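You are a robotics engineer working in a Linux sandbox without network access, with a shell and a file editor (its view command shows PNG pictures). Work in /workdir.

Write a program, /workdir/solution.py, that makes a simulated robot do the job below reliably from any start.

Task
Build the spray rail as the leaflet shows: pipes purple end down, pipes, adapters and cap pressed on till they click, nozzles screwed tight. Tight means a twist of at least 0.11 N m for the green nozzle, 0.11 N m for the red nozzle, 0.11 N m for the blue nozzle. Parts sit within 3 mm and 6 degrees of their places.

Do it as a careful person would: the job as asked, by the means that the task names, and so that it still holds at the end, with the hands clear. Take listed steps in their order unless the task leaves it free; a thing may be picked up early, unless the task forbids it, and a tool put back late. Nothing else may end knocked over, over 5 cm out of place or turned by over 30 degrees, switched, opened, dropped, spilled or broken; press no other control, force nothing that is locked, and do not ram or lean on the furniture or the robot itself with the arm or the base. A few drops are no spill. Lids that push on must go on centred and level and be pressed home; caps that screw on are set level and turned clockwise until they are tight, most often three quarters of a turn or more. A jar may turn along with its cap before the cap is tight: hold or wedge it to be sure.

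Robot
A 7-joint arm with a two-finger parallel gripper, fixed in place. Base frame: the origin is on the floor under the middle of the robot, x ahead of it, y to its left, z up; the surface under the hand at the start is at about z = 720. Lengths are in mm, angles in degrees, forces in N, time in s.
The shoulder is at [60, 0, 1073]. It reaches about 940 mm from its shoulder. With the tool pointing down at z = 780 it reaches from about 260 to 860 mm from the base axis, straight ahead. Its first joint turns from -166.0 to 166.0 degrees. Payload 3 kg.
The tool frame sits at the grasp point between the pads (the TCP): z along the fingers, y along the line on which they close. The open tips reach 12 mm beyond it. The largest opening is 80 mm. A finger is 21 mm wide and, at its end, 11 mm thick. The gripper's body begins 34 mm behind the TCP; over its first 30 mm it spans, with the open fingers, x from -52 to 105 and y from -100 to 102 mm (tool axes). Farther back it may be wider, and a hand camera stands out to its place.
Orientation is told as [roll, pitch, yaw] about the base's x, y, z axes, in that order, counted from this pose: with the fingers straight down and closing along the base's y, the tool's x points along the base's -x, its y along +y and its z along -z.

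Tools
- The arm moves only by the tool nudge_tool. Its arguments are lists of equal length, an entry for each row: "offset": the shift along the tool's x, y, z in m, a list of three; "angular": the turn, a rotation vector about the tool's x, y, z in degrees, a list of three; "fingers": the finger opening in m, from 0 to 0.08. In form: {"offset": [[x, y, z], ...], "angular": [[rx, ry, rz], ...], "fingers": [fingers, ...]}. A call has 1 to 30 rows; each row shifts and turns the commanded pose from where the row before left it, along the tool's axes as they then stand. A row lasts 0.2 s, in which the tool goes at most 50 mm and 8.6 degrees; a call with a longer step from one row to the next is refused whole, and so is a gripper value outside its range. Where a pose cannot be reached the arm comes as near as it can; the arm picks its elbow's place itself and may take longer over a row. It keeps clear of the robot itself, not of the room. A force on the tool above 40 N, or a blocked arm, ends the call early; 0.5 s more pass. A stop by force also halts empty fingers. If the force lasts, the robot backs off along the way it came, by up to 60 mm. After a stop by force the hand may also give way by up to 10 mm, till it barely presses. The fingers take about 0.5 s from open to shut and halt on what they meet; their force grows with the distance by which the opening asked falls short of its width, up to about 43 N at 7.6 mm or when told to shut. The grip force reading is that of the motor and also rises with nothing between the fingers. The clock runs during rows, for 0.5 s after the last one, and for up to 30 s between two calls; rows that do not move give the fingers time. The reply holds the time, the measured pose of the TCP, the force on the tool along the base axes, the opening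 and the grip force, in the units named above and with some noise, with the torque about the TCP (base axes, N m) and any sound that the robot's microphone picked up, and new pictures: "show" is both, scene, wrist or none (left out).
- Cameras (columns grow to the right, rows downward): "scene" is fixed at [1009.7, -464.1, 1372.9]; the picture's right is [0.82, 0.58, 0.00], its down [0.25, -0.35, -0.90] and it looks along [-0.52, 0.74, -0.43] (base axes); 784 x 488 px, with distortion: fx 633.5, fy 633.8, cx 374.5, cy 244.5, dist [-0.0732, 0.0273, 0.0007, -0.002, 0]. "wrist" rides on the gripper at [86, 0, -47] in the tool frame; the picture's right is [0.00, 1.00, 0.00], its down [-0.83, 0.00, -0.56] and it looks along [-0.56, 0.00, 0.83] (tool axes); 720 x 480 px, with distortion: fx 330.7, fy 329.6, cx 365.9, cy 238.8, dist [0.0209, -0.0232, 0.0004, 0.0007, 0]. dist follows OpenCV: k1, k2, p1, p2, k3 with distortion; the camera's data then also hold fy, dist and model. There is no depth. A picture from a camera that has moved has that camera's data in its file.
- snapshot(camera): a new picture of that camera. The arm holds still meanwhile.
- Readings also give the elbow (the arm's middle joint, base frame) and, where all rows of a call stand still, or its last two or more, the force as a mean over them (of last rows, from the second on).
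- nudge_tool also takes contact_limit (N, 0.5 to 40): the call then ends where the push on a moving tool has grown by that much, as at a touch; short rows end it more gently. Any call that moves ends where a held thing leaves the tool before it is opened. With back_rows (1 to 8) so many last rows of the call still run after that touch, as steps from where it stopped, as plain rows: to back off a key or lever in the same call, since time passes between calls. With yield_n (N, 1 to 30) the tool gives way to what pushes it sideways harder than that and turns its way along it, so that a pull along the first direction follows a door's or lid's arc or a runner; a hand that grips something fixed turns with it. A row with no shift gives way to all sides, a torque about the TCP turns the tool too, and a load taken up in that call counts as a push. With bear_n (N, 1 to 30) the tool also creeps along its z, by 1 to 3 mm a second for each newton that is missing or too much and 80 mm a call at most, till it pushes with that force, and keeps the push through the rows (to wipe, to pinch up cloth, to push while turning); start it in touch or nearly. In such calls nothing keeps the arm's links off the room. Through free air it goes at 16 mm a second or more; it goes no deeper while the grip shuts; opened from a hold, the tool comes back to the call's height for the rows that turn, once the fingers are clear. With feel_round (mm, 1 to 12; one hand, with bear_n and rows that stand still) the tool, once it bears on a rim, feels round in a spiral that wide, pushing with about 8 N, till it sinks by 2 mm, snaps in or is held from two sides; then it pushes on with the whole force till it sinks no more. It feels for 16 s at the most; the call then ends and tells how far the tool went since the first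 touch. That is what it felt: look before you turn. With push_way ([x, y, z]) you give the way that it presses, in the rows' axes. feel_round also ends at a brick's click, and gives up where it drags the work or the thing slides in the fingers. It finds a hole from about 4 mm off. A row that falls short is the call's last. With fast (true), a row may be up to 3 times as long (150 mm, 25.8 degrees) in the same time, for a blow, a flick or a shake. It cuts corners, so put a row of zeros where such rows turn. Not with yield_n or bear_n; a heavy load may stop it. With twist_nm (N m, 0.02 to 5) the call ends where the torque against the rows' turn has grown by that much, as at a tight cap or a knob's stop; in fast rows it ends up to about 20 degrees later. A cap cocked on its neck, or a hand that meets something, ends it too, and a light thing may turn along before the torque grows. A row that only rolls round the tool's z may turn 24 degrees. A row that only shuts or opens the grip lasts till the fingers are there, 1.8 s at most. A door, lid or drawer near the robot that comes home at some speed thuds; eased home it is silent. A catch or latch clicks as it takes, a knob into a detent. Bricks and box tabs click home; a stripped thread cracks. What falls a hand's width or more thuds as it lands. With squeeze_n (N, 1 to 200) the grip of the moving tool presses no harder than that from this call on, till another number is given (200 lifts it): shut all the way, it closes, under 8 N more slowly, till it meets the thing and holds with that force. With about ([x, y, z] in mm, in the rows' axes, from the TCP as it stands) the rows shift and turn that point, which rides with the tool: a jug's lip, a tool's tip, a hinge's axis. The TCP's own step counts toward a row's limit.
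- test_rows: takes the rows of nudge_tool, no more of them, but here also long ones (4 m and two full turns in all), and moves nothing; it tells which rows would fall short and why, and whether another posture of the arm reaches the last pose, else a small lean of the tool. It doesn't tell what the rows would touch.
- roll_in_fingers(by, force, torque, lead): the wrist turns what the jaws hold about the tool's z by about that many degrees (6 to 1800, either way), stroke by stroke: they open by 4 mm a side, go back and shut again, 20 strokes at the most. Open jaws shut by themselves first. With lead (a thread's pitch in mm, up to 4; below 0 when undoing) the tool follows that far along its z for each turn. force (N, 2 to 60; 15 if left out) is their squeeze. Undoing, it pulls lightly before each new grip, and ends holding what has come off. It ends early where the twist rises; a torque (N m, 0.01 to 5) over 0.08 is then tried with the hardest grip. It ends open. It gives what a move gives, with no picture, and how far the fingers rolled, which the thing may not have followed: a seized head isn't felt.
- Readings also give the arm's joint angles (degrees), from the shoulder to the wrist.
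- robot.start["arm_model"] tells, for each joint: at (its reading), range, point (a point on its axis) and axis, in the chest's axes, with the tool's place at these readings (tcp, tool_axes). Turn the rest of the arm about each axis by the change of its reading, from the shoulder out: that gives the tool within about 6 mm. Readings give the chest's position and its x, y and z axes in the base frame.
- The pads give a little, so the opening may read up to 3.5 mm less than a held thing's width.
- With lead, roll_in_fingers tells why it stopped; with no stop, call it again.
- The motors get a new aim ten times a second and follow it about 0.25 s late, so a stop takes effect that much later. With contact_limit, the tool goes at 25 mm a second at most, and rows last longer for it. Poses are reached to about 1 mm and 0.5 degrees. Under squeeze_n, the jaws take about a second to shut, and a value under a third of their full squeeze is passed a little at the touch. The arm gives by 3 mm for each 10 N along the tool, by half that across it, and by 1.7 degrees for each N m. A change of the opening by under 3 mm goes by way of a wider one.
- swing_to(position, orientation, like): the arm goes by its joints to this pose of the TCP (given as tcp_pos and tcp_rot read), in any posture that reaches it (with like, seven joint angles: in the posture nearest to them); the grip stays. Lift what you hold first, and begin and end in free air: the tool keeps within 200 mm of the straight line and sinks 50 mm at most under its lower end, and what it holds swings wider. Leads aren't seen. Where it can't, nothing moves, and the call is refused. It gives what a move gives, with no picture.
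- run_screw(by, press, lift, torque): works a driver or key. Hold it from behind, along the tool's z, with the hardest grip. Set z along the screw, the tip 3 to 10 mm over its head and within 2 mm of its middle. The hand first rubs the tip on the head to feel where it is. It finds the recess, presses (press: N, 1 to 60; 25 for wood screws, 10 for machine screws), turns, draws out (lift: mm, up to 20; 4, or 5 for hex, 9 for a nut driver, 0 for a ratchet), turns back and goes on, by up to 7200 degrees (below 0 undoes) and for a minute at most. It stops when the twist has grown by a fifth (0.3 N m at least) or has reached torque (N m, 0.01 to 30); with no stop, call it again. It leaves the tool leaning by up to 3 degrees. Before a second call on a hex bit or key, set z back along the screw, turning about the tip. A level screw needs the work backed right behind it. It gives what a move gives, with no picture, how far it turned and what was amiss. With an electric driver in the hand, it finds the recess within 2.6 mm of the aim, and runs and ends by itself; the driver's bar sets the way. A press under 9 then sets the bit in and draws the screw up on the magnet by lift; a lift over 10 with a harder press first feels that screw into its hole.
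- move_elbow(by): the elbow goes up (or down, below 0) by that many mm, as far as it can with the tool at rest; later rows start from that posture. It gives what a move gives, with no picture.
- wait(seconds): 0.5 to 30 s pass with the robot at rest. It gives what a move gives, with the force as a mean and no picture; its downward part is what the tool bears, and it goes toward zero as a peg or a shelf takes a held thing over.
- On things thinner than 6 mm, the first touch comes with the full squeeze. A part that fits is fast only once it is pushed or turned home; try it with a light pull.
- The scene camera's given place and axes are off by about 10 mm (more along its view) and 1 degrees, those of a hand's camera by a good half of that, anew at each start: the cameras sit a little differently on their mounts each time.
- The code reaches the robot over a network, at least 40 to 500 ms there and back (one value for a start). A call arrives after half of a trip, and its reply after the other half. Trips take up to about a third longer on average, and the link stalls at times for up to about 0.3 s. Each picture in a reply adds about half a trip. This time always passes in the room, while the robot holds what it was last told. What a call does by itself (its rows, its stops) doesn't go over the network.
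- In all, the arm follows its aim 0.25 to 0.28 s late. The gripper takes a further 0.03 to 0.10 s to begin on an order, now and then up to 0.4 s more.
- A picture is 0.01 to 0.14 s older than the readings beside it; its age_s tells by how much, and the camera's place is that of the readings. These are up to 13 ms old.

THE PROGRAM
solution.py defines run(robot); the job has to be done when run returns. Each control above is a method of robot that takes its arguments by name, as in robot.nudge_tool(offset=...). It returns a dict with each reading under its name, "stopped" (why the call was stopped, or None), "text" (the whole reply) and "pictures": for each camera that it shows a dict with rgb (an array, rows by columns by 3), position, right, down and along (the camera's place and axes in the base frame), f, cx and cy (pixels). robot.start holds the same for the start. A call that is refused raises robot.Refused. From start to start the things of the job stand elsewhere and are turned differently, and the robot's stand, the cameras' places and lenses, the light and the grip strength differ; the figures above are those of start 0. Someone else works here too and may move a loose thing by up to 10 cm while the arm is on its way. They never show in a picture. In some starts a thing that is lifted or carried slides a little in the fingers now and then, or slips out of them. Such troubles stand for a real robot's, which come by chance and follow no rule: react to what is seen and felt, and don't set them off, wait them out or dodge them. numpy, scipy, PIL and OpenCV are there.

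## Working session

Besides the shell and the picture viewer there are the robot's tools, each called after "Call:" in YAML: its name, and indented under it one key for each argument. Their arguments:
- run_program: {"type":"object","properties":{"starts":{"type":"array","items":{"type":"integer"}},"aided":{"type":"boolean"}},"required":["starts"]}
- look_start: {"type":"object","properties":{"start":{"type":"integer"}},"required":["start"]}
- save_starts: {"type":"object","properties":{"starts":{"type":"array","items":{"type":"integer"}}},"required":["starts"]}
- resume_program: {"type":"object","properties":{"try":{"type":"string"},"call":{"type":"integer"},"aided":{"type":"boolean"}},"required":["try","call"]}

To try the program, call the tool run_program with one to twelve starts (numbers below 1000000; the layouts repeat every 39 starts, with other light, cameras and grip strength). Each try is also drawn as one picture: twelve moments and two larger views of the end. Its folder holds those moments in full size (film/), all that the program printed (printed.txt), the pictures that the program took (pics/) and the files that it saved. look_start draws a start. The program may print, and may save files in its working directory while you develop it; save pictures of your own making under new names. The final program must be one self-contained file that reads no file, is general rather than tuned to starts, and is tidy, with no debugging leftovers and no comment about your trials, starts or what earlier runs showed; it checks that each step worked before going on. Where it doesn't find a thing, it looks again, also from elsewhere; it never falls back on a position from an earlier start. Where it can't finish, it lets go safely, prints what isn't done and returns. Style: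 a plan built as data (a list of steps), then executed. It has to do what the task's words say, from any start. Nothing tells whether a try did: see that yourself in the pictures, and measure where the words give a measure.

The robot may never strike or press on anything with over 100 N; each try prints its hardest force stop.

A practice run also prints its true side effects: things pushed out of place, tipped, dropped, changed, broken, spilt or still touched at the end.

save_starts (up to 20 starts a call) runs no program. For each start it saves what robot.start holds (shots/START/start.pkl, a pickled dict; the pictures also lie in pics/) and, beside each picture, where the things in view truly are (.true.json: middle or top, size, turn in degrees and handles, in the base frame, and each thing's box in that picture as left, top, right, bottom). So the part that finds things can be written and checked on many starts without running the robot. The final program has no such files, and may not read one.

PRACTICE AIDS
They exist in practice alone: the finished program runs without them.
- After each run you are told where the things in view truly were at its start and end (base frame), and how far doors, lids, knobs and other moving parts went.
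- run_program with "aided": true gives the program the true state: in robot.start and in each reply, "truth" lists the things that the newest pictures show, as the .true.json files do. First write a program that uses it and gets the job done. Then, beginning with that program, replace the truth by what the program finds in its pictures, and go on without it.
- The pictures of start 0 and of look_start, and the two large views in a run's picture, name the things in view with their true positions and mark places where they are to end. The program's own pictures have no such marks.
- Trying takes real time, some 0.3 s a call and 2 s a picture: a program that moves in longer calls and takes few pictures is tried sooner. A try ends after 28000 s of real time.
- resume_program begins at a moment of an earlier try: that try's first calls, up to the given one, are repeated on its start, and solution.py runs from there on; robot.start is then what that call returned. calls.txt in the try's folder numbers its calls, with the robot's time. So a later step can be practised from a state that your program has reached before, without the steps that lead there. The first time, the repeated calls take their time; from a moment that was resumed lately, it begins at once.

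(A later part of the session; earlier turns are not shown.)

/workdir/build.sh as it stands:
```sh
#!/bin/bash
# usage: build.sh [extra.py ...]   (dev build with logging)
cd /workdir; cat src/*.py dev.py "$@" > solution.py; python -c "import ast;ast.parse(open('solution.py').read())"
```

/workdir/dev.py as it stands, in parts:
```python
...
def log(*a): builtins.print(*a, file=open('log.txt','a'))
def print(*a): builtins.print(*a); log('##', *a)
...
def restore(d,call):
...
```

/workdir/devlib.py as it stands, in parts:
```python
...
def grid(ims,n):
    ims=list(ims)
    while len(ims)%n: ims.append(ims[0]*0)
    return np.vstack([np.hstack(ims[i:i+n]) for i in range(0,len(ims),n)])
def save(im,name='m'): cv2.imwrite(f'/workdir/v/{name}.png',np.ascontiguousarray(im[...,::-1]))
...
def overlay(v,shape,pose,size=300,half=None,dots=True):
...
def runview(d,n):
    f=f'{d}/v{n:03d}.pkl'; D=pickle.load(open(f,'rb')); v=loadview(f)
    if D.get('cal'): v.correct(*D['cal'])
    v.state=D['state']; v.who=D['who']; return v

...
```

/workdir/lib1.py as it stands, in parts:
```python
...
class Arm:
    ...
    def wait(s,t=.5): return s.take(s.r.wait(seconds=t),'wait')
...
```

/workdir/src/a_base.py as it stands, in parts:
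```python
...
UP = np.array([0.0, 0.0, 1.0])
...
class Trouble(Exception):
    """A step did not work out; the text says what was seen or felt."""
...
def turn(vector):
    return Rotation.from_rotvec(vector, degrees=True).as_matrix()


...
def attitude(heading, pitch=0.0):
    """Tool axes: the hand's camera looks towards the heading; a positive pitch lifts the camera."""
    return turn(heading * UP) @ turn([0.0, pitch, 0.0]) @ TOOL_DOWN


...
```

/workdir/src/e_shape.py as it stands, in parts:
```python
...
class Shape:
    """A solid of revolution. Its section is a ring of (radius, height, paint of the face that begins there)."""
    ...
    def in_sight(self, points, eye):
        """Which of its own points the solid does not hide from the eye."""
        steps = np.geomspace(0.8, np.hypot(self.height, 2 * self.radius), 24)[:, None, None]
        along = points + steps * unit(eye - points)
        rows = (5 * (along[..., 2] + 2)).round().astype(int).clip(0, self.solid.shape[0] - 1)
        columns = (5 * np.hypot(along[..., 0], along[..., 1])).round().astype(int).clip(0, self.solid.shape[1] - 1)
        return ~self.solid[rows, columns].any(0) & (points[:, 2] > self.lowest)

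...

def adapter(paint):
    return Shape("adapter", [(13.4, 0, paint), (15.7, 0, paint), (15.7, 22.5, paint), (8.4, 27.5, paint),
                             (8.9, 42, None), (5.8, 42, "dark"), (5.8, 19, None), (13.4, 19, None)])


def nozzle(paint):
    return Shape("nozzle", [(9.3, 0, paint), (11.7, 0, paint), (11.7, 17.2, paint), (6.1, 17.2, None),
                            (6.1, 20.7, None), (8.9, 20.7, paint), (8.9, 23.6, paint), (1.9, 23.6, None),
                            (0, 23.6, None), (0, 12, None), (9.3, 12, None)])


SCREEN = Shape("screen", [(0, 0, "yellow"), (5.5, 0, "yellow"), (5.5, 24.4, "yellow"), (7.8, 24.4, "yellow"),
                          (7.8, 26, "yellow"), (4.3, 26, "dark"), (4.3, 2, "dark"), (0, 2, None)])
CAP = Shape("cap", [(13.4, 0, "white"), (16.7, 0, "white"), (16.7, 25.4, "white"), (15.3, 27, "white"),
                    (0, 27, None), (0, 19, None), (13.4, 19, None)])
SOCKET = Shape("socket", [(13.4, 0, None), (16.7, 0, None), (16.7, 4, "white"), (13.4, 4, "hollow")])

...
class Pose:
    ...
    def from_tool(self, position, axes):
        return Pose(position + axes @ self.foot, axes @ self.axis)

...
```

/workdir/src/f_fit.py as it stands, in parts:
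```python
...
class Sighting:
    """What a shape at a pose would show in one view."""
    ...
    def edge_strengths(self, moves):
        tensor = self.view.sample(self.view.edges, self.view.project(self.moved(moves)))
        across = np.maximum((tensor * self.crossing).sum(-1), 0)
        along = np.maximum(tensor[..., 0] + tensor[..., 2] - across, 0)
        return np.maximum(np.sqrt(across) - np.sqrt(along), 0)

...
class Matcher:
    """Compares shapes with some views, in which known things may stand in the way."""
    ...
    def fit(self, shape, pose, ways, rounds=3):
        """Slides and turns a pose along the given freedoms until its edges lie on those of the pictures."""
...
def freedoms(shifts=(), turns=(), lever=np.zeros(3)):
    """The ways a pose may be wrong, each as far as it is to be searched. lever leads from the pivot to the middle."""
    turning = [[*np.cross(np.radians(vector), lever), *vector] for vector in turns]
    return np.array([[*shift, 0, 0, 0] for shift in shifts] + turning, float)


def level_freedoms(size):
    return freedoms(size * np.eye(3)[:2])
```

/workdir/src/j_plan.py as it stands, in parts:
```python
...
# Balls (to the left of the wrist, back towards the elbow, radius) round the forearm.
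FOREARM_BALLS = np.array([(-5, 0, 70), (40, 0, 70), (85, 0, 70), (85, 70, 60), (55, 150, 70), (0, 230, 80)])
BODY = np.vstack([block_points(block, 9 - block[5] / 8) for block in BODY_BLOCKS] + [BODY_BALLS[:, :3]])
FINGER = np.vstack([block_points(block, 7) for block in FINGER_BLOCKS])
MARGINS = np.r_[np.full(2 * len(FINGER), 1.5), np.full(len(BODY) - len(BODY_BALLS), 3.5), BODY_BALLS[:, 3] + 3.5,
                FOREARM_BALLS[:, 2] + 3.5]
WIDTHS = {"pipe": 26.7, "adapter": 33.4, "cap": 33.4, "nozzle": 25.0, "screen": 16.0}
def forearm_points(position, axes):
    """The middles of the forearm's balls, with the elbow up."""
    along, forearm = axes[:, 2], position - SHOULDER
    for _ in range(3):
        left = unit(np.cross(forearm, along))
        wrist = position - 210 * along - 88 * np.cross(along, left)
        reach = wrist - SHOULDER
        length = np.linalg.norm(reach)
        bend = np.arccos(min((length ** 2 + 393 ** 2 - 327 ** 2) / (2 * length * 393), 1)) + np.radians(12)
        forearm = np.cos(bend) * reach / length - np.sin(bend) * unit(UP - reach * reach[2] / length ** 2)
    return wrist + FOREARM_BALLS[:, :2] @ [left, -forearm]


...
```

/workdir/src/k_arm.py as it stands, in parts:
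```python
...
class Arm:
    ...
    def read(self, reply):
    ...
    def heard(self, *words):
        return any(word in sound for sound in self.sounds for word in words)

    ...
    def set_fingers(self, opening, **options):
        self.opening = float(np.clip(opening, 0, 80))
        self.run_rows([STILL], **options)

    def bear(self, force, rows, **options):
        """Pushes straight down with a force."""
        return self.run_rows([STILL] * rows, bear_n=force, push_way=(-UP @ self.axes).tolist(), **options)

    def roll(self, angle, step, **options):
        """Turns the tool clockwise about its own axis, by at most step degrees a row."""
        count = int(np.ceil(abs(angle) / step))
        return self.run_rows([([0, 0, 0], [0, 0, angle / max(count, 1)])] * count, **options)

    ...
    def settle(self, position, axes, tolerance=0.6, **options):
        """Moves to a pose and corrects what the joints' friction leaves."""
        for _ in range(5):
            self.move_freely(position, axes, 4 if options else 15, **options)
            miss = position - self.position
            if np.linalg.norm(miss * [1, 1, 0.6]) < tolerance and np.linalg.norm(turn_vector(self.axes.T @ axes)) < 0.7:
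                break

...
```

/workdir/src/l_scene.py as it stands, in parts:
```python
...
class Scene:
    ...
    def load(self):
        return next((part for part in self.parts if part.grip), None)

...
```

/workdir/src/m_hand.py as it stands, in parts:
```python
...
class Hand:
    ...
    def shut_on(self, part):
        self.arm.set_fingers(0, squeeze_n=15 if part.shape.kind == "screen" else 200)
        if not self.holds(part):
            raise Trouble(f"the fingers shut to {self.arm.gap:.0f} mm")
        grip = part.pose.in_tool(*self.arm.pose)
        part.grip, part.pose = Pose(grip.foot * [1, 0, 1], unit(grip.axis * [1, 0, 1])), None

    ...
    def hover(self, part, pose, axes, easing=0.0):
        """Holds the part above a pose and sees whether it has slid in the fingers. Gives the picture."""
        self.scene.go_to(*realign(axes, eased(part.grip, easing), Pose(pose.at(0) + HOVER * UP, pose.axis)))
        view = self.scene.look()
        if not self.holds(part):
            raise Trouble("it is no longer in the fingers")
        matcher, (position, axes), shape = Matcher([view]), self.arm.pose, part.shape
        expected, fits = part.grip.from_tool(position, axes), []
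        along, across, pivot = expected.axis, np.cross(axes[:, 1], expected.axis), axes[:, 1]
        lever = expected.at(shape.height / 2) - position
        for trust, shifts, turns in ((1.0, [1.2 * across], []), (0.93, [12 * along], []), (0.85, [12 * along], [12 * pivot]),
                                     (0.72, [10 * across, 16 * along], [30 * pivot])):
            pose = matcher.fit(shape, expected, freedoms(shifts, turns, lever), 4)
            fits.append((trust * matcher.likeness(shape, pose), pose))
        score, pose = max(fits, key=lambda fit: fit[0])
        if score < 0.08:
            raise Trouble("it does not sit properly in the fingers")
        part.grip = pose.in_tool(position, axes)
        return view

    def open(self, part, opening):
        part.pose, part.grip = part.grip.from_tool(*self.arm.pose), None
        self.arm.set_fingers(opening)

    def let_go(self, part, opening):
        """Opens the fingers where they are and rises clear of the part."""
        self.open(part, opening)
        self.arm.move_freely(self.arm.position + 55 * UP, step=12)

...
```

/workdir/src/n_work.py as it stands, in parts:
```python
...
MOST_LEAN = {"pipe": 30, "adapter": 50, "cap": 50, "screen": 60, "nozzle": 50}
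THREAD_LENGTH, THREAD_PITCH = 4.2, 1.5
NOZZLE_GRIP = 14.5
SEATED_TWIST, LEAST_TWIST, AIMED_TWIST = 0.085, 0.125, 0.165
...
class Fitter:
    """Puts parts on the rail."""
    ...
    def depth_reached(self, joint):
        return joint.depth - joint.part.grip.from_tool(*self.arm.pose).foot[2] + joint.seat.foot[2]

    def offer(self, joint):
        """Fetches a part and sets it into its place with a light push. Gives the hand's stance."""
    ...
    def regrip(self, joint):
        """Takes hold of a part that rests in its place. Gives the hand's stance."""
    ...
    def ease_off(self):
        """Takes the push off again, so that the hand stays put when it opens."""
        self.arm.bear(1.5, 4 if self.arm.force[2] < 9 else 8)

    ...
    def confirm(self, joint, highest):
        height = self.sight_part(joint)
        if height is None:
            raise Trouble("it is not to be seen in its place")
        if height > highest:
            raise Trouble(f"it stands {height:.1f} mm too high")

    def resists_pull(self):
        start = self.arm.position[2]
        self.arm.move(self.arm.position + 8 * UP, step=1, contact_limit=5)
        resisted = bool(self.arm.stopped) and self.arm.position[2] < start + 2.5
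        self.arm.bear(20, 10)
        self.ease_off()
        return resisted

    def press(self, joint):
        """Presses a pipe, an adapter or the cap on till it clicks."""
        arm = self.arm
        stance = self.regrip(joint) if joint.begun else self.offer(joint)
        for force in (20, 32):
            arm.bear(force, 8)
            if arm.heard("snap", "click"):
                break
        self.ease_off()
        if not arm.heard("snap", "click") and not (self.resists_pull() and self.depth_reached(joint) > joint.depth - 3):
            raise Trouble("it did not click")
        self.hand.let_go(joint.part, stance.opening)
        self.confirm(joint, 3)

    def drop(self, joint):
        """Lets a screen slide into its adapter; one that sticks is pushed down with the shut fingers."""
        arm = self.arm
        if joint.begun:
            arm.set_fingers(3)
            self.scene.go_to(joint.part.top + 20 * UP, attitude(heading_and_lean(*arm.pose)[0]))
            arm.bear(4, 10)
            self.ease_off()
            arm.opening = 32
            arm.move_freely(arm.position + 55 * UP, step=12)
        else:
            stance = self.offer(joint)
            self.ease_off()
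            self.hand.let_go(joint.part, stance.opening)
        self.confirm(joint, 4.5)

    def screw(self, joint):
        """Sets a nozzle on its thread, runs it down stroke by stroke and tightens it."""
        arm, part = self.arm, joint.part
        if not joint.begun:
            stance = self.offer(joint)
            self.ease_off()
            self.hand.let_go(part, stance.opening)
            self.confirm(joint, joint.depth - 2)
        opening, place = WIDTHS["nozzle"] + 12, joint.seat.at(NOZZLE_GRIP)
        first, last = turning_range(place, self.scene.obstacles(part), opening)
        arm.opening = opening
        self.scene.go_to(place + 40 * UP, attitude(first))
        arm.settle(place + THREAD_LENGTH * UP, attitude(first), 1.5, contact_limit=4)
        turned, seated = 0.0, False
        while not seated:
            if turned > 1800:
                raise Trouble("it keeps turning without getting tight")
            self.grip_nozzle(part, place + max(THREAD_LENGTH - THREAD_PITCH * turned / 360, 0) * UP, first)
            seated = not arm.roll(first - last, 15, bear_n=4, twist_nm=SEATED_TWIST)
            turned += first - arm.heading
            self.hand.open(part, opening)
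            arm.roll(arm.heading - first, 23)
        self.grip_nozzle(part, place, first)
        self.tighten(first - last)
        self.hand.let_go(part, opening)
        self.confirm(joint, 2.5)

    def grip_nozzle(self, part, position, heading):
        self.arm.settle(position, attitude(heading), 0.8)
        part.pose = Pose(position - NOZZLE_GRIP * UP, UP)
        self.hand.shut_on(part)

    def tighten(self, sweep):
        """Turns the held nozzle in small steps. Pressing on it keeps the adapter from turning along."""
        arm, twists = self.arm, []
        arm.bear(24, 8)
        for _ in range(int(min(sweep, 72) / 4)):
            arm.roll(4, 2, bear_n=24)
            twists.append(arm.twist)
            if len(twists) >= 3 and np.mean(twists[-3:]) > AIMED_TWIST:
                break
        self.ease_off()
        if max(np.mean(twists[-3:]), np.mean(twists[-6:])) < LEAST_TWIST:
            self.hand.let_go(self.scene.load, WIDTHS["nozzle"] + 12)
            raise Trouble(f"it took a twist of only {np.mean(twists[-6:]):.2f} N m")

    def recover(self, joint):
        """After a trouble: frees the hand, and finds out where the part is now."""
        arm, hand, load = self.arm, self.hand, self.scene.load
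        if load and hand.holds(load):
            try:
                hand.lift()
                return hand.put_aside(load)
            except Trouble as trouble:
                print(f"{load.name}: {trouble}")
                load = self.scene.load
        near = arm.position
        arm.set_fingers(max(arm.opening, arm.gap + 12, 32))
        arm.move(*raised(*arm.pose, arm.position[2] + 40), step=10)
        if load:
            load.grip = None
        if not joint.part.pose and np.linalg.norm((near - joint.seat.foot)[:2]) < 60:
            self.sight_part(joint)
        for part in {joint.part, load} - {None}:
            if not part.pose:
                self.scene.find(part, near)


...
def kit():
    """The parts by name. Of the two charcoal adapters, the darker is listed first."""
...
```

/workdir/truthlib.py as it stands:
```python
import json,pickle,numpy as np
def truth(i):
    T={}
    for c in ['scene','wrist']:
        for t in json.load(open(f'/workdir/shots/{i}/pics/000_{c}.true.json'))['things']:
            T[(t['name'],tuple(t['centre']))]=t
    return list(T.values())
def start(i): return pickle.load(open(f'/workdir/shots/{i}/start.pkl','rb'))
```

View /workdir/v/m.png

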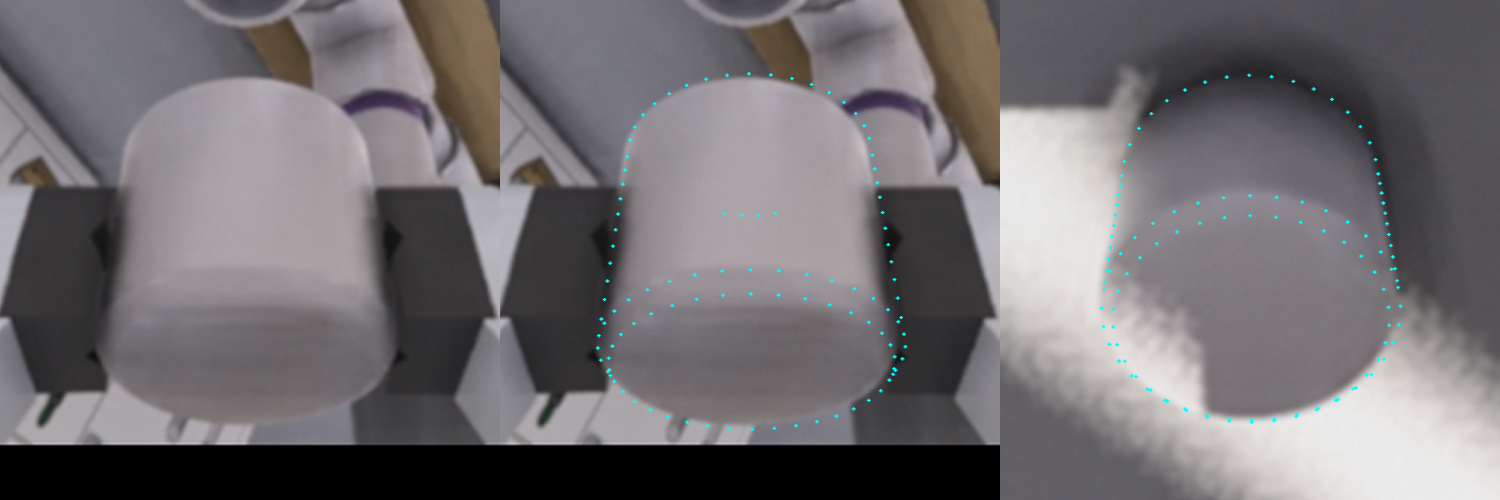

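```bash
cd /workdir && cat >> devlib.py <<'E'
def views_where(word,dirs):
    for d in dirs:
        for f in sorted(glob.glob(f'/workdir/runs/{d}/v[0-9]*.pkl')):
            D=pickle.load(open(f,'rb'))
            if word in D.get('who',''):
                v=runview('/workdir/runs/'+d,int(f[-7:-4])); v.tag=d+f[-9:-4]; yield v
E
cat > t.py <<'E'
from devlib import *
K=kit(); ims={}
for v in views_where('hover',['020_start1','020_start2','020_start4','021_start1','018_start0']):
    name=[n for n,s in v.state.items() if s[1] is not None][0]; sh=K[name].shape
    p=Pose(*v.state[name][1]).from_tool(*v.tool); m=Matcher([v]); ax=v.tool[1]
    p=m.fit(sh,p,freedoms([1.2*np.cross(ax[:,1],p.axis),0.6*ax[:,1]]),4)
    if sh.kind!='pipe' and len(ims.setdefault(sh.kind,[]))<4 and v.tag[:10] not in [t[:10] for t,_ in ims[sh.kind]] or sh.kind=='nozzle' and len(ims['nozzle'])<3: ims[sh.kind].append((v.tag,overlay(v,sh,p,450)))
save(grid([im for k in ims for _,im in ims[k]],4))
E
rm -f v/m.png; python t.py
```

```text
(no output)
```

View /workdir/v/m.png

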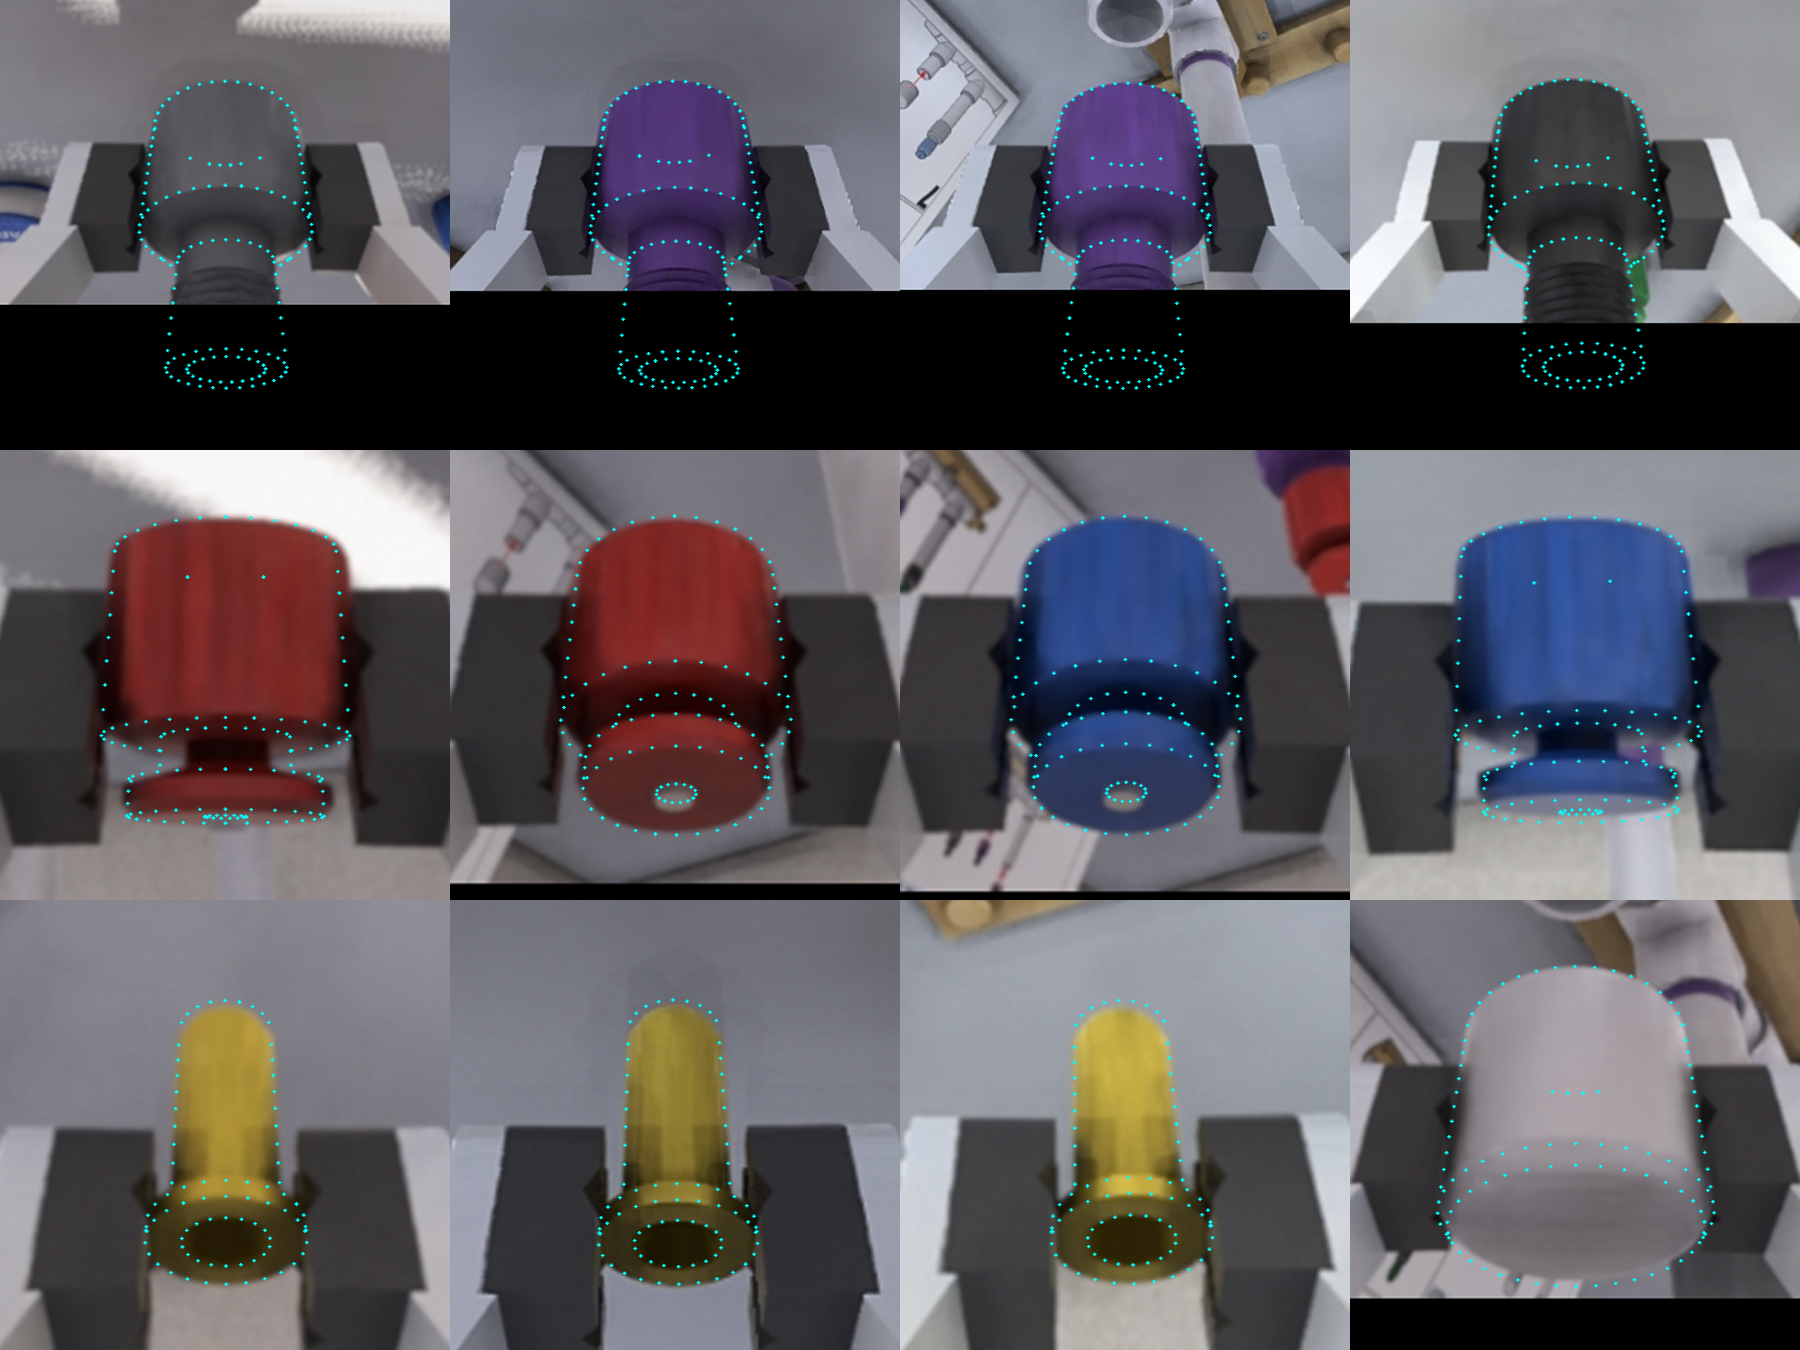

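```bash
cd /workdir && sed -i 's/self.radius), 24)\[:, None, None\]/self.radius), 34)[:, None, None]/' src/e_shape.py && cat > t.py <<'E'
from devlib import *
K=kit(); data={}
D=['020_start1','020_start2','020_start4','021_start1','018_start0']
for v in views_where('hover',D):
    name=[n for n,s in v.state.items() if s[1] is not None][0]; sh=K[name].shape
    p=Pose(*v.state[name][1]).from_tool(*v.tool); ax=v.tool[1]
    if len(data.setdefault(sh.kind,[]))<9: data[sh.kind].append((v,p,freedoms([1.2*np.cross(ax[:,1],p.axis),0.5*ax[:,1]])))
near={}
for v in views_where('check<take',D):
    for name,s in v.state.items():
        if s[0] is not None and not s[2] and np.linalg.norm(s[0][0]-v.tool[0])<110 and K[name].shape.kind!='pipe' and len(near.setdefault(K[name].shape.kind,[]))<4:
            near[K[name].shape.kind].append((v,Pose(*s[0]),level_freedoms(1.5)))
models={
 'cap':([16.3,25.4,15.0,27],lambda a:[(13.4,0,'white'),(a[0],0,'white'),(a[0],a[1],'white'),(a[2],a[3],'white'),(0,a[3],None),(0,19,None),(13.4,19,None)]),
 'adapter':([15.5,22.5,7.8,25.5,8.9,5.8],lambda a:[(13.4,0,'purple'),(a[0],0,'purple'),(a[0],a[1],'purple'),(a[2],a[3],'purple'),(a[4],42,None),(a[5],42,'dark'),(a[5],19,None),(13.4,19,None)]),
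 'nozzle':([11.7,17.2,4,20.3,9.0,23.4,1.9],lambda a:[(9.3,0,'red'),(a[0],0,'red'),(a[0],a[1],'red'),(a[2],a[1],None),(a[2],a[3],None),(a[4],a[3],'red'),(a[4],a[5],'red'),(a[6],a[5],None),(0,a[5],None),(0,12,None),(9.3,12,None)]),
 'screen':([5.0,5.5,24,7.8,26,4.0],lambda a:[(0,0,'yellow'),(a[0],0,'yellow'),(a[1],a[2],'yellow'),(a[3],a[2],'yellow'),(a[3],a[4],'yellow'),(a[5],a[4],'dark'),(a[5],2,'dark'),(0,2,None)])}
for kind,(a,make) in models.items():
    a=np.array(a,float); items=data[kind]+near.get(kind,[])
    def fitall(a):
        sh=Shape(kind,make(a)); return [Matcher([v]).fit(sh,p,w,3) for v,p,w in items]
    def score(a,poses):
        sh=Shape(kind,make(a)); r=[]
        for (v,_,_),p in zip(items,poses):
            s=Sighting(v,sh,p,[]); e=s.edge_strengths(np.zeros((1,6)))[0]; r.append(e.mean() if len(e) else 0)
        return np.mean(r)
    print(kind,len(data[kind]),len(items),'start',score(a,fitall(a)))
    for step in (0.4,0.25,0.15):
        poses=fitall(a)
        for i in range(len(a)):
            c=[a+np.eye(len(a))[i]*step*k for k in (-2,-1,0,1,2)]; a=c[int(np.argmax([score(x,poses) for x in c]))]
    print(a,score(a,fitall(a)))
E
time python t.py
```

```text
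cap 1 5 start 0.3907994501200804
[16.7 25.  15.  26.6] 0.44291553507539094
adapter 9 13 start 0.37900832566886417
[15.5  22.65  7.5  25.6   8.6   5.8 ] 0.39429836907698523
nozzle 5 9 start 0.42394881967338155
[11.7  17.2   3.45 20.05  8.35 23.4   2.05] 0.45892251457640765
screen 6 10 start 0.5220875637987088
[ 5.1   6.05 24.    7.8  26.    4.4 ] 0.5668009849583587
real	0m31.620s
user	0m28.891s
sys	0m2.906s
```

```bash
cd /workdir && python - <<'E'
p='src/e_shape.py'; s=open(p).read()
old=s[s.index('def adapter(paint)'):s.index('SOCKET = Shape')]
new='''def adapter(paint):
    return Shape("adapter", [(13.4, 0, paint), (15.5, 0, paint), (15.5, 22.6, paint), (7.6, 25.6, paint),
                             (8.7, 42, None), (5.8, 42, "dark"), (5.8, 19, None), (13.4, 19, None)])


def nozzle(paint):
    return Shape("nozzle", [(9.3, 0, paint), (11.7, 0, paint), (11.7, 17.2, paint), (3.6, 17.2, None),
                            (3.6, 20.2, None), (8.8, 20.2, paint), (8.8, 23.4, paint), (2, 23.4, None),
                            (0, 23.4, None), (0, 12, None), (9.3, 12, None)])


SCREEN = Shape("screen", [(0, 0, "yellow"), (5.1, 0, "yellow"), (5.9, 24, "yellow"), (7.8, 24, "yellow"),
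                          (7.8, 26, "yellow"), (4.2, 26, "dark"), (4.2, 2, "dark"), (0, 2, None)])
CAP = Shape("cap", [(13.4, 0, "white"), (16.5, 0, "white"), (16.5, 25.1, "white"), (15, 26.7, "white"),
                    (0, 26.7, None), (0, 19, None), (13.4, 19, None)])
'''
s=s.replace(old,new); open(p,'w').write(s)

p='src/m_hand.py'; s=open(p).read()
s=s.replace('(0.93, [12 * along], []), (0.85, [12 * along], [12 * pivot]),','(0.9, [12 * along], []), (0.75, [12 * along], [12 * pivot]),').replace('(0.72, [10 * across','(0.62, [10 * across')
open(p,'w').write(s)

p='src/j_plan.py'; s=open(p).read()
s=s.replace('''FOREARM_BALLS = np.array([(-5, 0, 70), (40, 0, 70), (85, 0, 70), (85, 70, 60), (55, 150, 70), (0, 230, 80)])
''','''FOREARM_BALLS = np.array([(-5, 0, 66), (40, 0, 66), (85, 0, 66), (85, 70, 55), (55, 150, 60), (0, 230, 70)])
ELBOW_SWINGS = (-22, 0, 22)
''').replace('''                FOREARM_BALLS[:, 2] + 3.5]''','''                np.tile(FOREARM_BALLS[:, 2] + 3.5, len(ELBOW_SWINGS))]''')
s=s.replace('''    """The middles of the forearm's balls, with the elbow up."""''','''    """The middles of the forearm's balls, with the elbow up or swung to either side."""''')
s=s.replace('''    return wrist + FOREARM_BALLS[:, :2] @ [left, -forearm]
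''','''    balls = wrist + FOREARM_BALLS[:, :2] @ [left, -forearm] - position
    return position + np.vstack(balls @ turn(np.outer(ELBOW_SWINGS, along)))
''')
open(p,'w').write(s)

p='src/n_work.py'; s=open(p).read()
old=s[s.index('    def press(self, joint)'):s.index('    def drop(self, joint)')]
new='''    def press(self, joint):
        """Presses a pipe, an adapter or the cap on till it clicks. One that binds is let go, so that it can right itself."""
        arm = self.arm
        stance = self.regrip(joint) if joint.begun else self.offer(joint)
        for force in (20, 30):
            arm.bear(force, 8)
            if arm.heard("snap", "click"):
                break
        depth = self.depth_reached(joint)
        self.ease_off()
        home = arm.heard("snap", "click") or (depth > joint.depth - 3 and self.resists_pull())
        if home or depth > 8:
            self.hand.let_go(joint.part, stance.opening)
            self.confirm(joint, 3 if home else joint.depth)
        if not home:
            raise Trouble("it did not click")

'''
s=s.replace(old,new)
old=s[s.index('        turned, seated = 0.0, False'):s.index('    def recover(self')]
new='''        turned, seated = 0.0, False
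        while turned < 1800:
            self.grip_nozzle(part, place + max(THREAD_LENGTH - THREAD_PITCH * turned / 360, 0) * UP, first)
            if seated:
                twist = self.tighten(first - last)
                if twist > LEAST_TWIST:
                    self.hand.let_go(part, opening)
                    return self.confirm(joint, 2.5)
                seated = twist > 0.05
            else:
                free = 0 if resumed else np.clip(FREE_TURN - turned, 0, first - last)
                seated = not (arm.roll(free, 15, bear_n=4, twist_nm=SEATED_TWIST)
                              and arm.roll(first - last - free, 6, bear_n=4, twist_nm=SEATED_TWIST))
            turned += max(first - arm.heading, 30)
            self.hand.open(part, opening)
            arm.roll(arm.heading - first, 23)
        raise Trouble("it keeps turning without getting tight")

    def grip_nozzle(self, part, position, heading):
        self.arm.settle(position, attitude(heading), 0.8)
        part.pose = Pose(position - NOZZLE_GRIP * UP, UP)
        self.hand.shut_on(part)

    def tighten(self, sweep):
        """Turns the held nozzle in small steps, pressing so that the adapter stays put. Gives the twist that it took."""
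        arm, twists = self.arm, []
        arm.bear(26, 8)
        for _ in range(int(min(sweep, 72) / 4)):
            arm.roll(4, 2, bear_n=26)
            twists.append(arm.twist)
            if len(twists) >= 4 and np.mean(twists[-4:]) > AIMED_TWIST:
                break
        self.ease_off()
        return np.mean(twists[-4:] if len(twists) < 10 else twists[-6:])

'''
s=s.replace(old,new)
s=s.replace('''        arm, part = self.arm, joint.part
        if not joint.begun:
            stance = self.offer(joint)''','''        arm, part, resumed = self.arm, joint.part, joint.begun
        if not resumed:
            stance = self.offer(joint)''')
s=s.replace('''THREAD_LENGTH, THREAD_PITCH = 4.2, 1.5
''','''THREAD_LENGTH, THREAD_PITCH, FREE_TURN = 4.4, 1.5, 850.0
''')
open(p,'w').write(s)
E
cat > x.py <<'E'
restore('021_start1', 497)
_t=Fitter.tighten
def _t2(self,sweep):
    r=_t(self,sweep); arm=self.arm; log('TIGHT',r)
    arm.set_fingers(37); arm.robot.wait(seconds=3); arm.set_fingers(0)
    arm.bear(29,8)
    for i in range(3): arm.roll(2,2,bear_n=29)
    for i in range(25): arm.roll(-2,2,bear_n=29)
    self.ease_off()
    return _t(self,sweep)
Fitter.tighten=_t2
E
./build.sh x.py; ls runs/021_start1/*.pk; sed -n '495,499p' runs/021_start1/calls.txt; wc -l runs/021_start1/calls.txt
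```

```text
runs/021_start1/bench.pk
runs/021_start1/state_328.pk
runs/021_start1/state_436.pk
runs/021_start1/state_497.pk
runs/021_start1/state_563.pk
495 739.8 s nudge_tool
496 740.9 s wait
497 741.0 s snapshot
498 741.6 s test_rows
499 741.7 s test_rows
586 runs/021_start1/calls.txt
```

Call:
resume_program:
  try: "021_start1"
  call: 497
  aided: true

```text
start 1: the program ran to its end; ended at 952 s after 152 calls; force stops 0; side effects: sr nozzle2 on the floor; picture: runs/022_start1/film.png
truly, at the start (base frame, mm): yellow screen middle [609.0, 468.0, 733.0], turned -42.0 degrees; yellow screen middle [431.0, 171.0, 733.0], turned -36.0 degrees; yellow screen middle [524.0, 486.0, 733.0], turned 26.0 degrees; long riser middle [248.0, 672.0, 792.0], turned -57.0 degrees; short riser middle [138.0, 836.0, 757.0], turned -89.0 degrees; medium riser middle [112.0, 447.0, 770.0], turned -81.0 degrees; stub pipe middle [331.0, 459.0, 746.0], turned -136.0 degrees; black adapter middle [29.0, 627.0, 741.0], turned 8.0 degrees; purple adapter middle [396.0, 246.0, 741.0], turned -155.0 degrees; grey adapter middle [352.0, 712.0, 741.0], turned 101.0 degrees; green nozzle middle [488.0, 166.0, 731.0], turned 62.0 degrees; red nozzle middle [717.0, 476.0, 731.0], turned 152.0 degrees; blue nozzle middle [613.0, 231.0, 731.0], turned 137.0 degrees; flush cap middle [355.0, 293.0, 733.0], turned 2.0 degrees; screen board middle [559.0, 283.0, 729.0], turned -45.0 degrees; blue tape spool middle [760.0, 117.0, 728.0], turned -45.0 degrees
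truly, at the end (base frame, mm): yellow screen middle [524.0, 486.0, 733.0], turned 26.0 degrees; long riser middle [318.0, 622.0, 841.0], turned -57.0 degrees; short riser middle [382.0, 559.0, 816.0], turned 124.0 degrees; medium riser middle [445.0, 495.0, 828.0], turned -111.0 degrees; stub pipe middle [509.0, 431.0, 804.0], turned -116.0 degrees; black adapter middle [318.0, 622.0, 906.0], turned -71.0 degrees; purple adapter middle [382.0, 559.0, 856.0], turned -172.0 degrees; grey adapter middle [445.0, 495.0, 881.0], turned 156.0 degrees; green nozzle middle [318.0, 622.0, 928.0], turned 24.0 degrees; red nozzle middle [382.0, 559.0, 878.0], turned 95.0 degrees; flush cap middle [509.0, 431.0, 824.0], turned 22.0 degrees; screen board middle [559.0, 283.0, 729.0], turned -45.0 degrees; spray rail leaflet middle [564.0, 726.0, 853.0], turned -48.0 degrees
The spray rail is built.
```

```bash
cd /workdir; grep -v "snap \|^       " runs/022_start1/log.txt | grep -v "settle<\|set_fingers<\|CHECK\|move_freely\|picture<" | sed 's/J \[[^]]*\]//' | cut -c1-200 | grep -v "gap 3[67]\.[0-9] *$" 
```

```text
c0 t740.3 __init__<run<run [446.5, 496.9, 963.2] [-0.6, -0.4, -162.1] F [0.0, 0.1, -0.4] Mz -0.01 gap 37.8  ['taken']
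== STEP green nozzle call 497 real 14:05:54
   PLAN green nozzle cpu 0.4 cost 7.0 grip [0.0, 0.0, 17.5] slant 0 easing 0 pick h70 lean 0 open 41 place h110 lean 0 open 41
   GRIP green nozzle [-0.3, -0.0, 18.7] [0.0, 0.0, -100.0] TRUE [488.0, 166.0, 731.0] tilt 0 err [0.3, 0.7, 0.7]
c509 t757.1 lift<fetch<offer [488.2, 166.4, 763.0] [0.0, 0.0, 70.0] F [0.0, 0.1, -0.4] Mz 0.01 gap 23.7  
   HELD green nozzle [-0.2, 0.0, 18.7] [-0.0, 0.0, -100.0] noz 0.43 noz 0.43 noz 0.44 noz 0.44 TRUE [321.0, 621.0, 980.0] tilt 0 err [-0.4, -0.1, 0.2]
   MATE [318.4, 623.0, 916.6] moved [0.1, 0.3] ada 0.34
c517 t771.2 bear<offer<screw [318.4, 622.9, 940.0] [0.2, 0.4, 109.6] F [-2.6, -2.3, 6.0] Mz 0.02 gap 23.7  
c518 t772.6 bear<ease_off<screw [318.3, 622.8, 940.0] [0.1, 0.4, 109.6] F [-1.0, -0.2, -0.9] Mz -0.02 gap 23.7  
   ABOVE green nozzle 4.9 noz 0.51 TRUE [318.0, 622.0, 933.0] tilt 0 err [0.4, 1.0, -4.7]
c527 t791.1 roll<screw<execute [318.2, 622.4, 934.2] [-0.2, 0.1, -32.7] F [-2.7, -0.2, 1.1] Mz -0.01 gap 24.0  
c534 t804.0 roll<screw<execute [317.5, 622.5, 933.6] [-0.1, 0.1, -33.0] F [-0.8, -1.7, 3.7] Mz 0.03 gap 23.8  
c539 t814.1 roll<screw<execute [317.5, 623.1, 932.4] [-0.6, -0.4, -12.5] F [-2.3, -4.0, 2.8] Mz 0.01 gap 23.6  
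c540 t815.5 roll<screw<execute [317.9, 623.1, 932.3] [-0.4, -0.2, -33.1] F [-3.6, -2.9, 4.8] Mz -0.03 gap 23.6  
c546 t829.7 roll<screw<execute [318.3, 622.0, 931.7] [0.1, 0.3, 80.0] F [-3.2, -5.5, 4.1] Mz -0.02 gap 23.8  
c547 t832.0 roll<screw<execute [318.0, 622.3, 931.7] [-0.2, 0.3, 39.0] F [-0.5, -0.5, -0.7] Mz -0.03 gap 23.8  ['stopped in row 8: the torque grew by the amount asked; the commanded pose is now the me
c552 t839.5 bear<tighten<_t2 [318.2, 622.9, 930.6] [0.1, 0.1, -102.8] F [-0.9, -8.8, 27.8] Mz 0.02 gap 23.8  
c553 t840.5 roll<tighten<_t2 [318.2, 622.9, 930.5] [-0.1, 0.2, -106.7] F [-2.0, -10.1, 28.4] Mz 0.1 gap 23.8  
c554 t841.5 roll<tighten<_t2 [318.2, 623.0, 930.5] [0.0, 0.2, -110.5] F [-1.3, -8.1, 25.0] Mz 0.14 gap 23.8  
c555 t842.5 roll<tighten<_t2 [318.3, 623.0, 930.5] [-0.1, 0.2, -114.5] F [-0.2, -9.6, 26.1] Mz 0.13 gap 23.8  
c556 t843.5 roll<tighten<_t2 [318.2, 623.2, 930.5] [0.1, 0.1, -118.6] F [-1.8, -9.0, 26.4] Mz 0.17 gap 23.8  
c557 t844.5 roll<tighten<_t2 [318.4, 623.1, 930.5] [-0.1, 0.1, -122.4] F [-1.2, -8.5, 25.7] Mz 0.16 gap 23.8  
c558 t845.5 roll<tighten<_t2 [318.4, 623.0, 930.5] [-0.1, 0.3, -126.5] F [1.2, -7.7, 24.8] Mz 0.16 gap 23.8  
c559 t846.5 roll<tighten<_t2 [318.3, 623.1, 930.5] [0.1, 0.3, -130.5] F [0.2, -8.2, 24.8] Mz 0.14 gap 23.8  
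c560 t847.5 roll<tighten<_t2 [318.5, 623.1, 930.4] [0.0, 0.4, -134.5] F [-1.9, -8.9, 27.7] Mz 0.16 gap 23.8  
c561 t848.7 roll<tighten<_t2 [318.4, 623.0, 930.4] [-0.1, 0.4, -138.7] F [-1.2, -8.3, 27.1] Mz 0.14 gap 23.8  
c562 t849.7 roll<tighten<_t2 [318.3, 623.0, 930.3] [-0.1, 0.5, -142.6] F [-0.7, -9.5, 25.7] Mz 0.15 gap 23.8  
c563 t850.7 roll<tighten<_t2 [318.7, 623.1, 930.2] [-0.1, 0.1, -146.5] F [-2.1, -9.5, 27.6] Mz 0.19 gap 23.8  
c564 t851.7 roll<tighten<_t2 [318.5, 623.0, 930.2] [-0.1, 0.4, -150.6] F [-0.1, -8.5, 27.1] Mz 0.17 gap 23.8  
c565 t852.7 roll<tighten<_t2 [318.3, 622.9, 930.2] [-0.2, 0.5, -154.6] F [0.9, -7.5, 24.9] Mz 0.15 gap 23.8  
c566 t853.7 roll<tighten<_t2 [318.5, 623.0, 930.1] [-0.1, 0.1, -158.5] F [-1.2, -9.5, 25.6] Mz 0.16 gap 23.8  
c567 t855.9 bear<ease_off<tighten [318.7, 622.8, 930.3] [-0.2, -0.2, -158.7] F [-0.2, -1.1, 2.0] Mz 0.05 gap 23.8  
TIGHT 0.16
c571 t863.6 bear<_t2<screw [318.5, 623.1, 929.3] [-0.1, 0.3, -158.7] F [-1.6, -9.9, 29.4] Mz -0.02 gap 23.5  
c572 t864.4 roll<_t2<screw [318.5, 623.1, 929.2] [-0.1, 0.3, -160.4] F [-1.8, -9.0, 29.1] Mz 0.2 gap 23.6  
c573 t865.2 roll<_t2<screw [318.4, 623.1, 929.2] [0.0, 0.3, -162.4] F [-1.1, -9.5, 26.6] Mz 0.19 gap 23.5  
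c574 t866.0 roll<_t2<screw [318.4, 623.1, 929.2] [0.0, 0.3, -164.4] F [-1.3, -10.8, 29.8] Mz 0.17 gap 23.5  
c575 t866.8 roll<_t2<screw [318.5, 623.0, 929.1] [0.0, 0.2, -163.3] F [-2.2, -10.2, 28.7] Mz -0.13 gap 23.6  
c576 t867.6 roll<_t2<screw [318.5, 623.0, 929.1] [0.0, 0.1, -161.2] F [-1.2, -10.1, 28.5] Mz -0.17 gap 23.5  
c577 t868.6 roll<_t2<screw [318.5, 623.0, 929.1] [0.0, 0.1, -159.2] F [-1.4, -10.6, 29.9] Mz -0.17 gap 23.5  
c578 t869.4 roll<_t2<screw [318.5, 623.0, 929.1] [-0.1, 0.1, -157.3] F [-2.8, -11.1, 29.2] Mz -0.13 gap 23.5  
c579 t870.2 roll<_t2<screw [318.5, 623.0, 929.1] [-0.1, 0.0, -155.1] F [-2.6, -9.0, 27.3] Mz -0.13 gap 23.5  
c580 t871.0 roll<_t2<screw [318.5, 623.1, 929.1] [0.0, 0.0, -153.1] F [-2.6, -9.4, 29.6] Mz -0.15 gap 23.5  
c581 t871.8 roll<_t2<screw [318.5, 623.1, 929.1] [0.0, 0.1, -151.2] F [-2.2, -9.3, 29.1] Mz -0.09 gap 23.5  
c582 t872.6 roll<_t2<screw [318.5, 623.1, 929.1] [-0.1, 0.0, -149.2] F [-2.5, -11.3, 28.5] Mz -0.12 gap 23.5  
c583 t873.5 roll<_t2<screw [318.4, 623.1, 929.1] [-0.1, 0.2, -147.4] F [-1.4, -10.6, 29.2] Mz -0.13 gap 23.5  
c584 t874.4 roll<_t2<screw [318.5, 623.1, 929.1] [-0.1, 0.2, -145.3] F [-2.0, -9.1, 26.8] Mz -0.16 gap 23.5  
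c585 t875.2 roll<_t2<screw [318.5, 623.1, 929.1] [-0.1, 0.1, -143.3] F [-3.3, -10.4, 28.7] Mz -0.07 gap 23.5  
c586 t876.1 roll<_t2<screw [318.5, 623.1, 929.1] [-0.1, 0.1, -141.3] F [-2.2, -10.0, 29.0] Mz -0.15 gap 23.5  
c587 t876.9 roll<_t2<screw [318.5, 623.1, 929.1] [-0.2, 0.1, -139.2] F [-1.7, -10.2, 29.2] Mz -0.11 gap 23.5  
c588 t877.7 roll<_t2<screw [318.4, 623.1, 929.1] [-0.2, 0.1, -137.3] F [-2.3, -11.3, 30.2] Mz -0.03 gap 23.5  
c589 t878.5 roll<_t2<screw [318.4, 623.1, 929.1] [-0.2, 0.1, -135.2] F [-1.3, -9.3, 28.5] Mz -0.02 gap 23.5  
c590 t879.3 roll<_t2<screw [318.4, 623.1, 929.1] [-0.2, 0.1, -133.3] F [-1.6, -10.6, 29.7] Mz -0.02 gap 23.5  
c591 t880.1 roll<_t2<screw [318.4, 623.2, 929.1] [-0.1, 0.0, -131.1] F [-0.9, -10.7, 28.7] Mz -0.02 gap 23.5  
c592 t880.9 roll<_t2<screw [318.4, 623.2, 929.1] [-0.1, 0.2, -129.0] F [-0.8, -9.9, 29.4] Mz -0.03 gap 23.5  
c593 t881.7 roll<_t2<screw [318.4, 623.2, 929.1] [-0.1, 0.2, -126.9] F [-1.9, -9.7, 29.4] Mz 0.0 gap 23.5  
c594 t882.5 roll<_t2<screw [318.4, 623.2, 929.1] [-0.1, 0.2, -124.8] F [-2.9, -9.4, 29.5] Mz -0.02 gap 23.5  
c595 t883.3 roll<_t2<screw [318.3, 623.4, 929.1] [0.0, 0.1, -123.1] F [-2.9, -10.5, 26.7] Mz -0.01 gap 23.5  
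c596 t884.1 roll<_t2<screw [318.4, 623.3, 929.1] [-0.1, 0.1, -121.1] F [-2.0, -10.6, 30.1] Mz -0.03 gap 23.5  
c597 t884.9 roll<_t2<screw [318.4, 623.3, 929.1] [-0.1, 0.1, -119.1] F [-2.2, -11.5, 29.0] Mz -0.02 gap 23.5  
c598 t885.7 roll<_t2<screw [318.4, 623.3, 929.1] [-0.2, 0.1, -117.1] F [-1.7, -9.6, 29.1] Mz 0.01 gap 23.5  
c599 t886.5 roll<_t2<screw [318.4, 624.1, 929.0] [0.0, 0.3, -115.1] F [0.9, -3.1, 27.2] Mz -0.03 gap 23.5  ['heard: pop']
c600 t888.7 bear<ease_off<_t2 [318.4, 623.1, 929.1] [0.0, -0.1, -115.0] F [-0.2, -0.3, 0.5] Mz 0.02 gap 23.5  ['heard: snap']
c601 t890.9 bear<tighten<_t2 [318.3, 623.2, 929.0] [0.1, -0.1, -115.0] F [-1.5, -8.6, 25.4] Mz 0.03 gap 23.5  
c602 t891.9 roll<tighten<_t2 [318.4, 623.1, 929.0] [0.1, 0.1, -119.0] F [-1.1, -9.0, 24.8] Mz 0.01 gap 23.5  
c603 t893.0 roll<tighten<_t2 [318.4, 623.1, 928.9] [0.1, 0.1, -122.8] F [-1.3, -9.1, 26.7] Mz 0.03 gap 23.5  
c604 t894.0 roll<tighten<_t2 [318.5, 623.1, 928.9] [0.1, 0.1, -126.9] F [-0.8, -9.0, 26.2] Mz 0.05 gap 23.5  
c605 t895.0 roll<tighten<_t2 [318.5, 623.0, 928.9] [0.0, 0.2, -131.0] F [0.6, -5.9, 25.4] Mz 0.06 gap 23.5  
c606 t896.0 roll<tighten<_t2 [318.6, 622.9, 928.9] [0.0, 0.2, -134.9] F [-1.2, -6.9, 26.1] Mz 0.09 gap 23.5  
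c607 t897.0 roll<tighten<_t2 [318.5, 622.9, 928.9] [0.0, 0.3, -138.8] F [0.9, -6.6, 25.1] Mz 0.07 gap 23.5  
c608 t898.0 roll<tighten<_t2 [318.5, 622.8, 928.9] [0.1, 0.4, -142.6] F [0.0, -7.6, 25.3] Mz 0.05 gap 23.5  
c609 t899.0 roll<tighten<_t2 [318.5, 622.8, 928.9] [0.1, 0.5, -146.4] F [-1.7, -7.9, 26.4] Mz 0.15 gap 23.5  
c610 t900.0 roll<tighten<_t2 [318.5, 622.8, 928.9] [0.2, 0.5, -150.5] F [1.0, -7.2, 26.1] Mz 0.2 gap 23.5  
c611 t901.0 roll<tighten<_t2 [318.4, 622.7, 928.9] [0.1, 0.6, -154.7] F [0.3, -6.7, 25.0] Mz 0.13 gap 23.5  
c612 t902.0 roll<tighten<_t2 [318.5, 622.7, 928.9] [0.1, 0.5, -158.3] F [-0.2, -6.9, 25.5] Mz 0.18 gap 23.5  
c613 t902.9 roll<tighten<_t2 [318.6, 622.8, 928.9] [0.3, 0.3, -162.5] F [-1.0, -8.8, 25.7] Mz 0.14 gap 23.5  
c614 t903.9 roll<tighten<_t2 [318.5, 622.7, 928.8] [0.1, 0.5, -166.6] F [-2.3, -9.0, 28.1] Mz 0.17 gap 23.5  
c615 t904.9 roll<tighten<_t2 [318.5, 622.6, 928.8] [0.1, 0.3, -170.6] F [-2.0, -8.4, 26.9] Mz 0.22 gap 23.5  
c616 t907.1 bear<ease_off<tighten [318.8, 622.6, 928.8] [0.1, 0.1, -171.0] F [0.0, -0.1, 2.7] Mz 0.05 gap 23.5  
   ABOVE green nozzle -0.0 noz 0.47 TRUE [318.0, 622.0, 928.0] tilt 0 err [0.4, 1.0, 0.3]
== STEP flush cap call 620 real 14:09:18
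   PLAN flush cap cpu 0.4 cost 7.8 grip [0.0, 0.0, 20.0] slant 0 easing 0 pick h90 lean 0 open 49 place h110 lean 0 open 49
   GRIP flush cap [-0.4, 0.0, 19.9] [0.0, -0.0, -100.0] TRUE [354.0, 293.0, 733.0] tilt 0 err [1.2, 1.0, 0.4]
c633 t928.6 lift<fetch<offer [354.7, 293.3, 766.6] [-0.1, 0.0, 90.1] F [-0.4, -0.3, 0.1] Mz 0.01 gap 32.5  
   HELD flush cap [0.1, -0.0, 19.9] [0.0, 0.0, -100.0] cap 0.19 cap 0.20 cap 0.21 cap 0.21 TRUE [510.0, 431.0, 880.0] tilt 0 err [0.0, -0.3, 0.1]
   MATE [509.4, 431.5, 811.5] moved [-0.1, -0.3] pip 0.65
c641 t939.7 bear<offer<press [509.2, 431.3, 831.6] [-0.2, 0.0, 109.9] F [-0.3, 1.1, 2.1] Mz -0.03 gap 32.1  
c642 t941.9 bear<press<execute [509.0, 431.5, 830.5] [-0.2, 0.0, 109.9] F [-3.3, -5.8, 20.3] Mz -0.01 gap 32.1  ['heard: snap']
c643 t944.1 bear<ease_off<press [509.0, 431.4, 830.5] [-0.2, 0.0, 109.9] F [0.3, -0.6, 0.4] Mz 0.02 gap 32.1  
   ABOVE flush cap -1.0 cap 0.48 TRUE [509.0, 431.0, 824.0] tilt 0 err [0.4, 0.5, 0.9]
c649 t951.7 run<run<<module> [509.4, 431.7, 1047.3] [-0.2, -0.1, 109.9] F [-0.1, -0.4, 1.0] Mz 0.02 gap 49.4  
## The spray rail is built.
```

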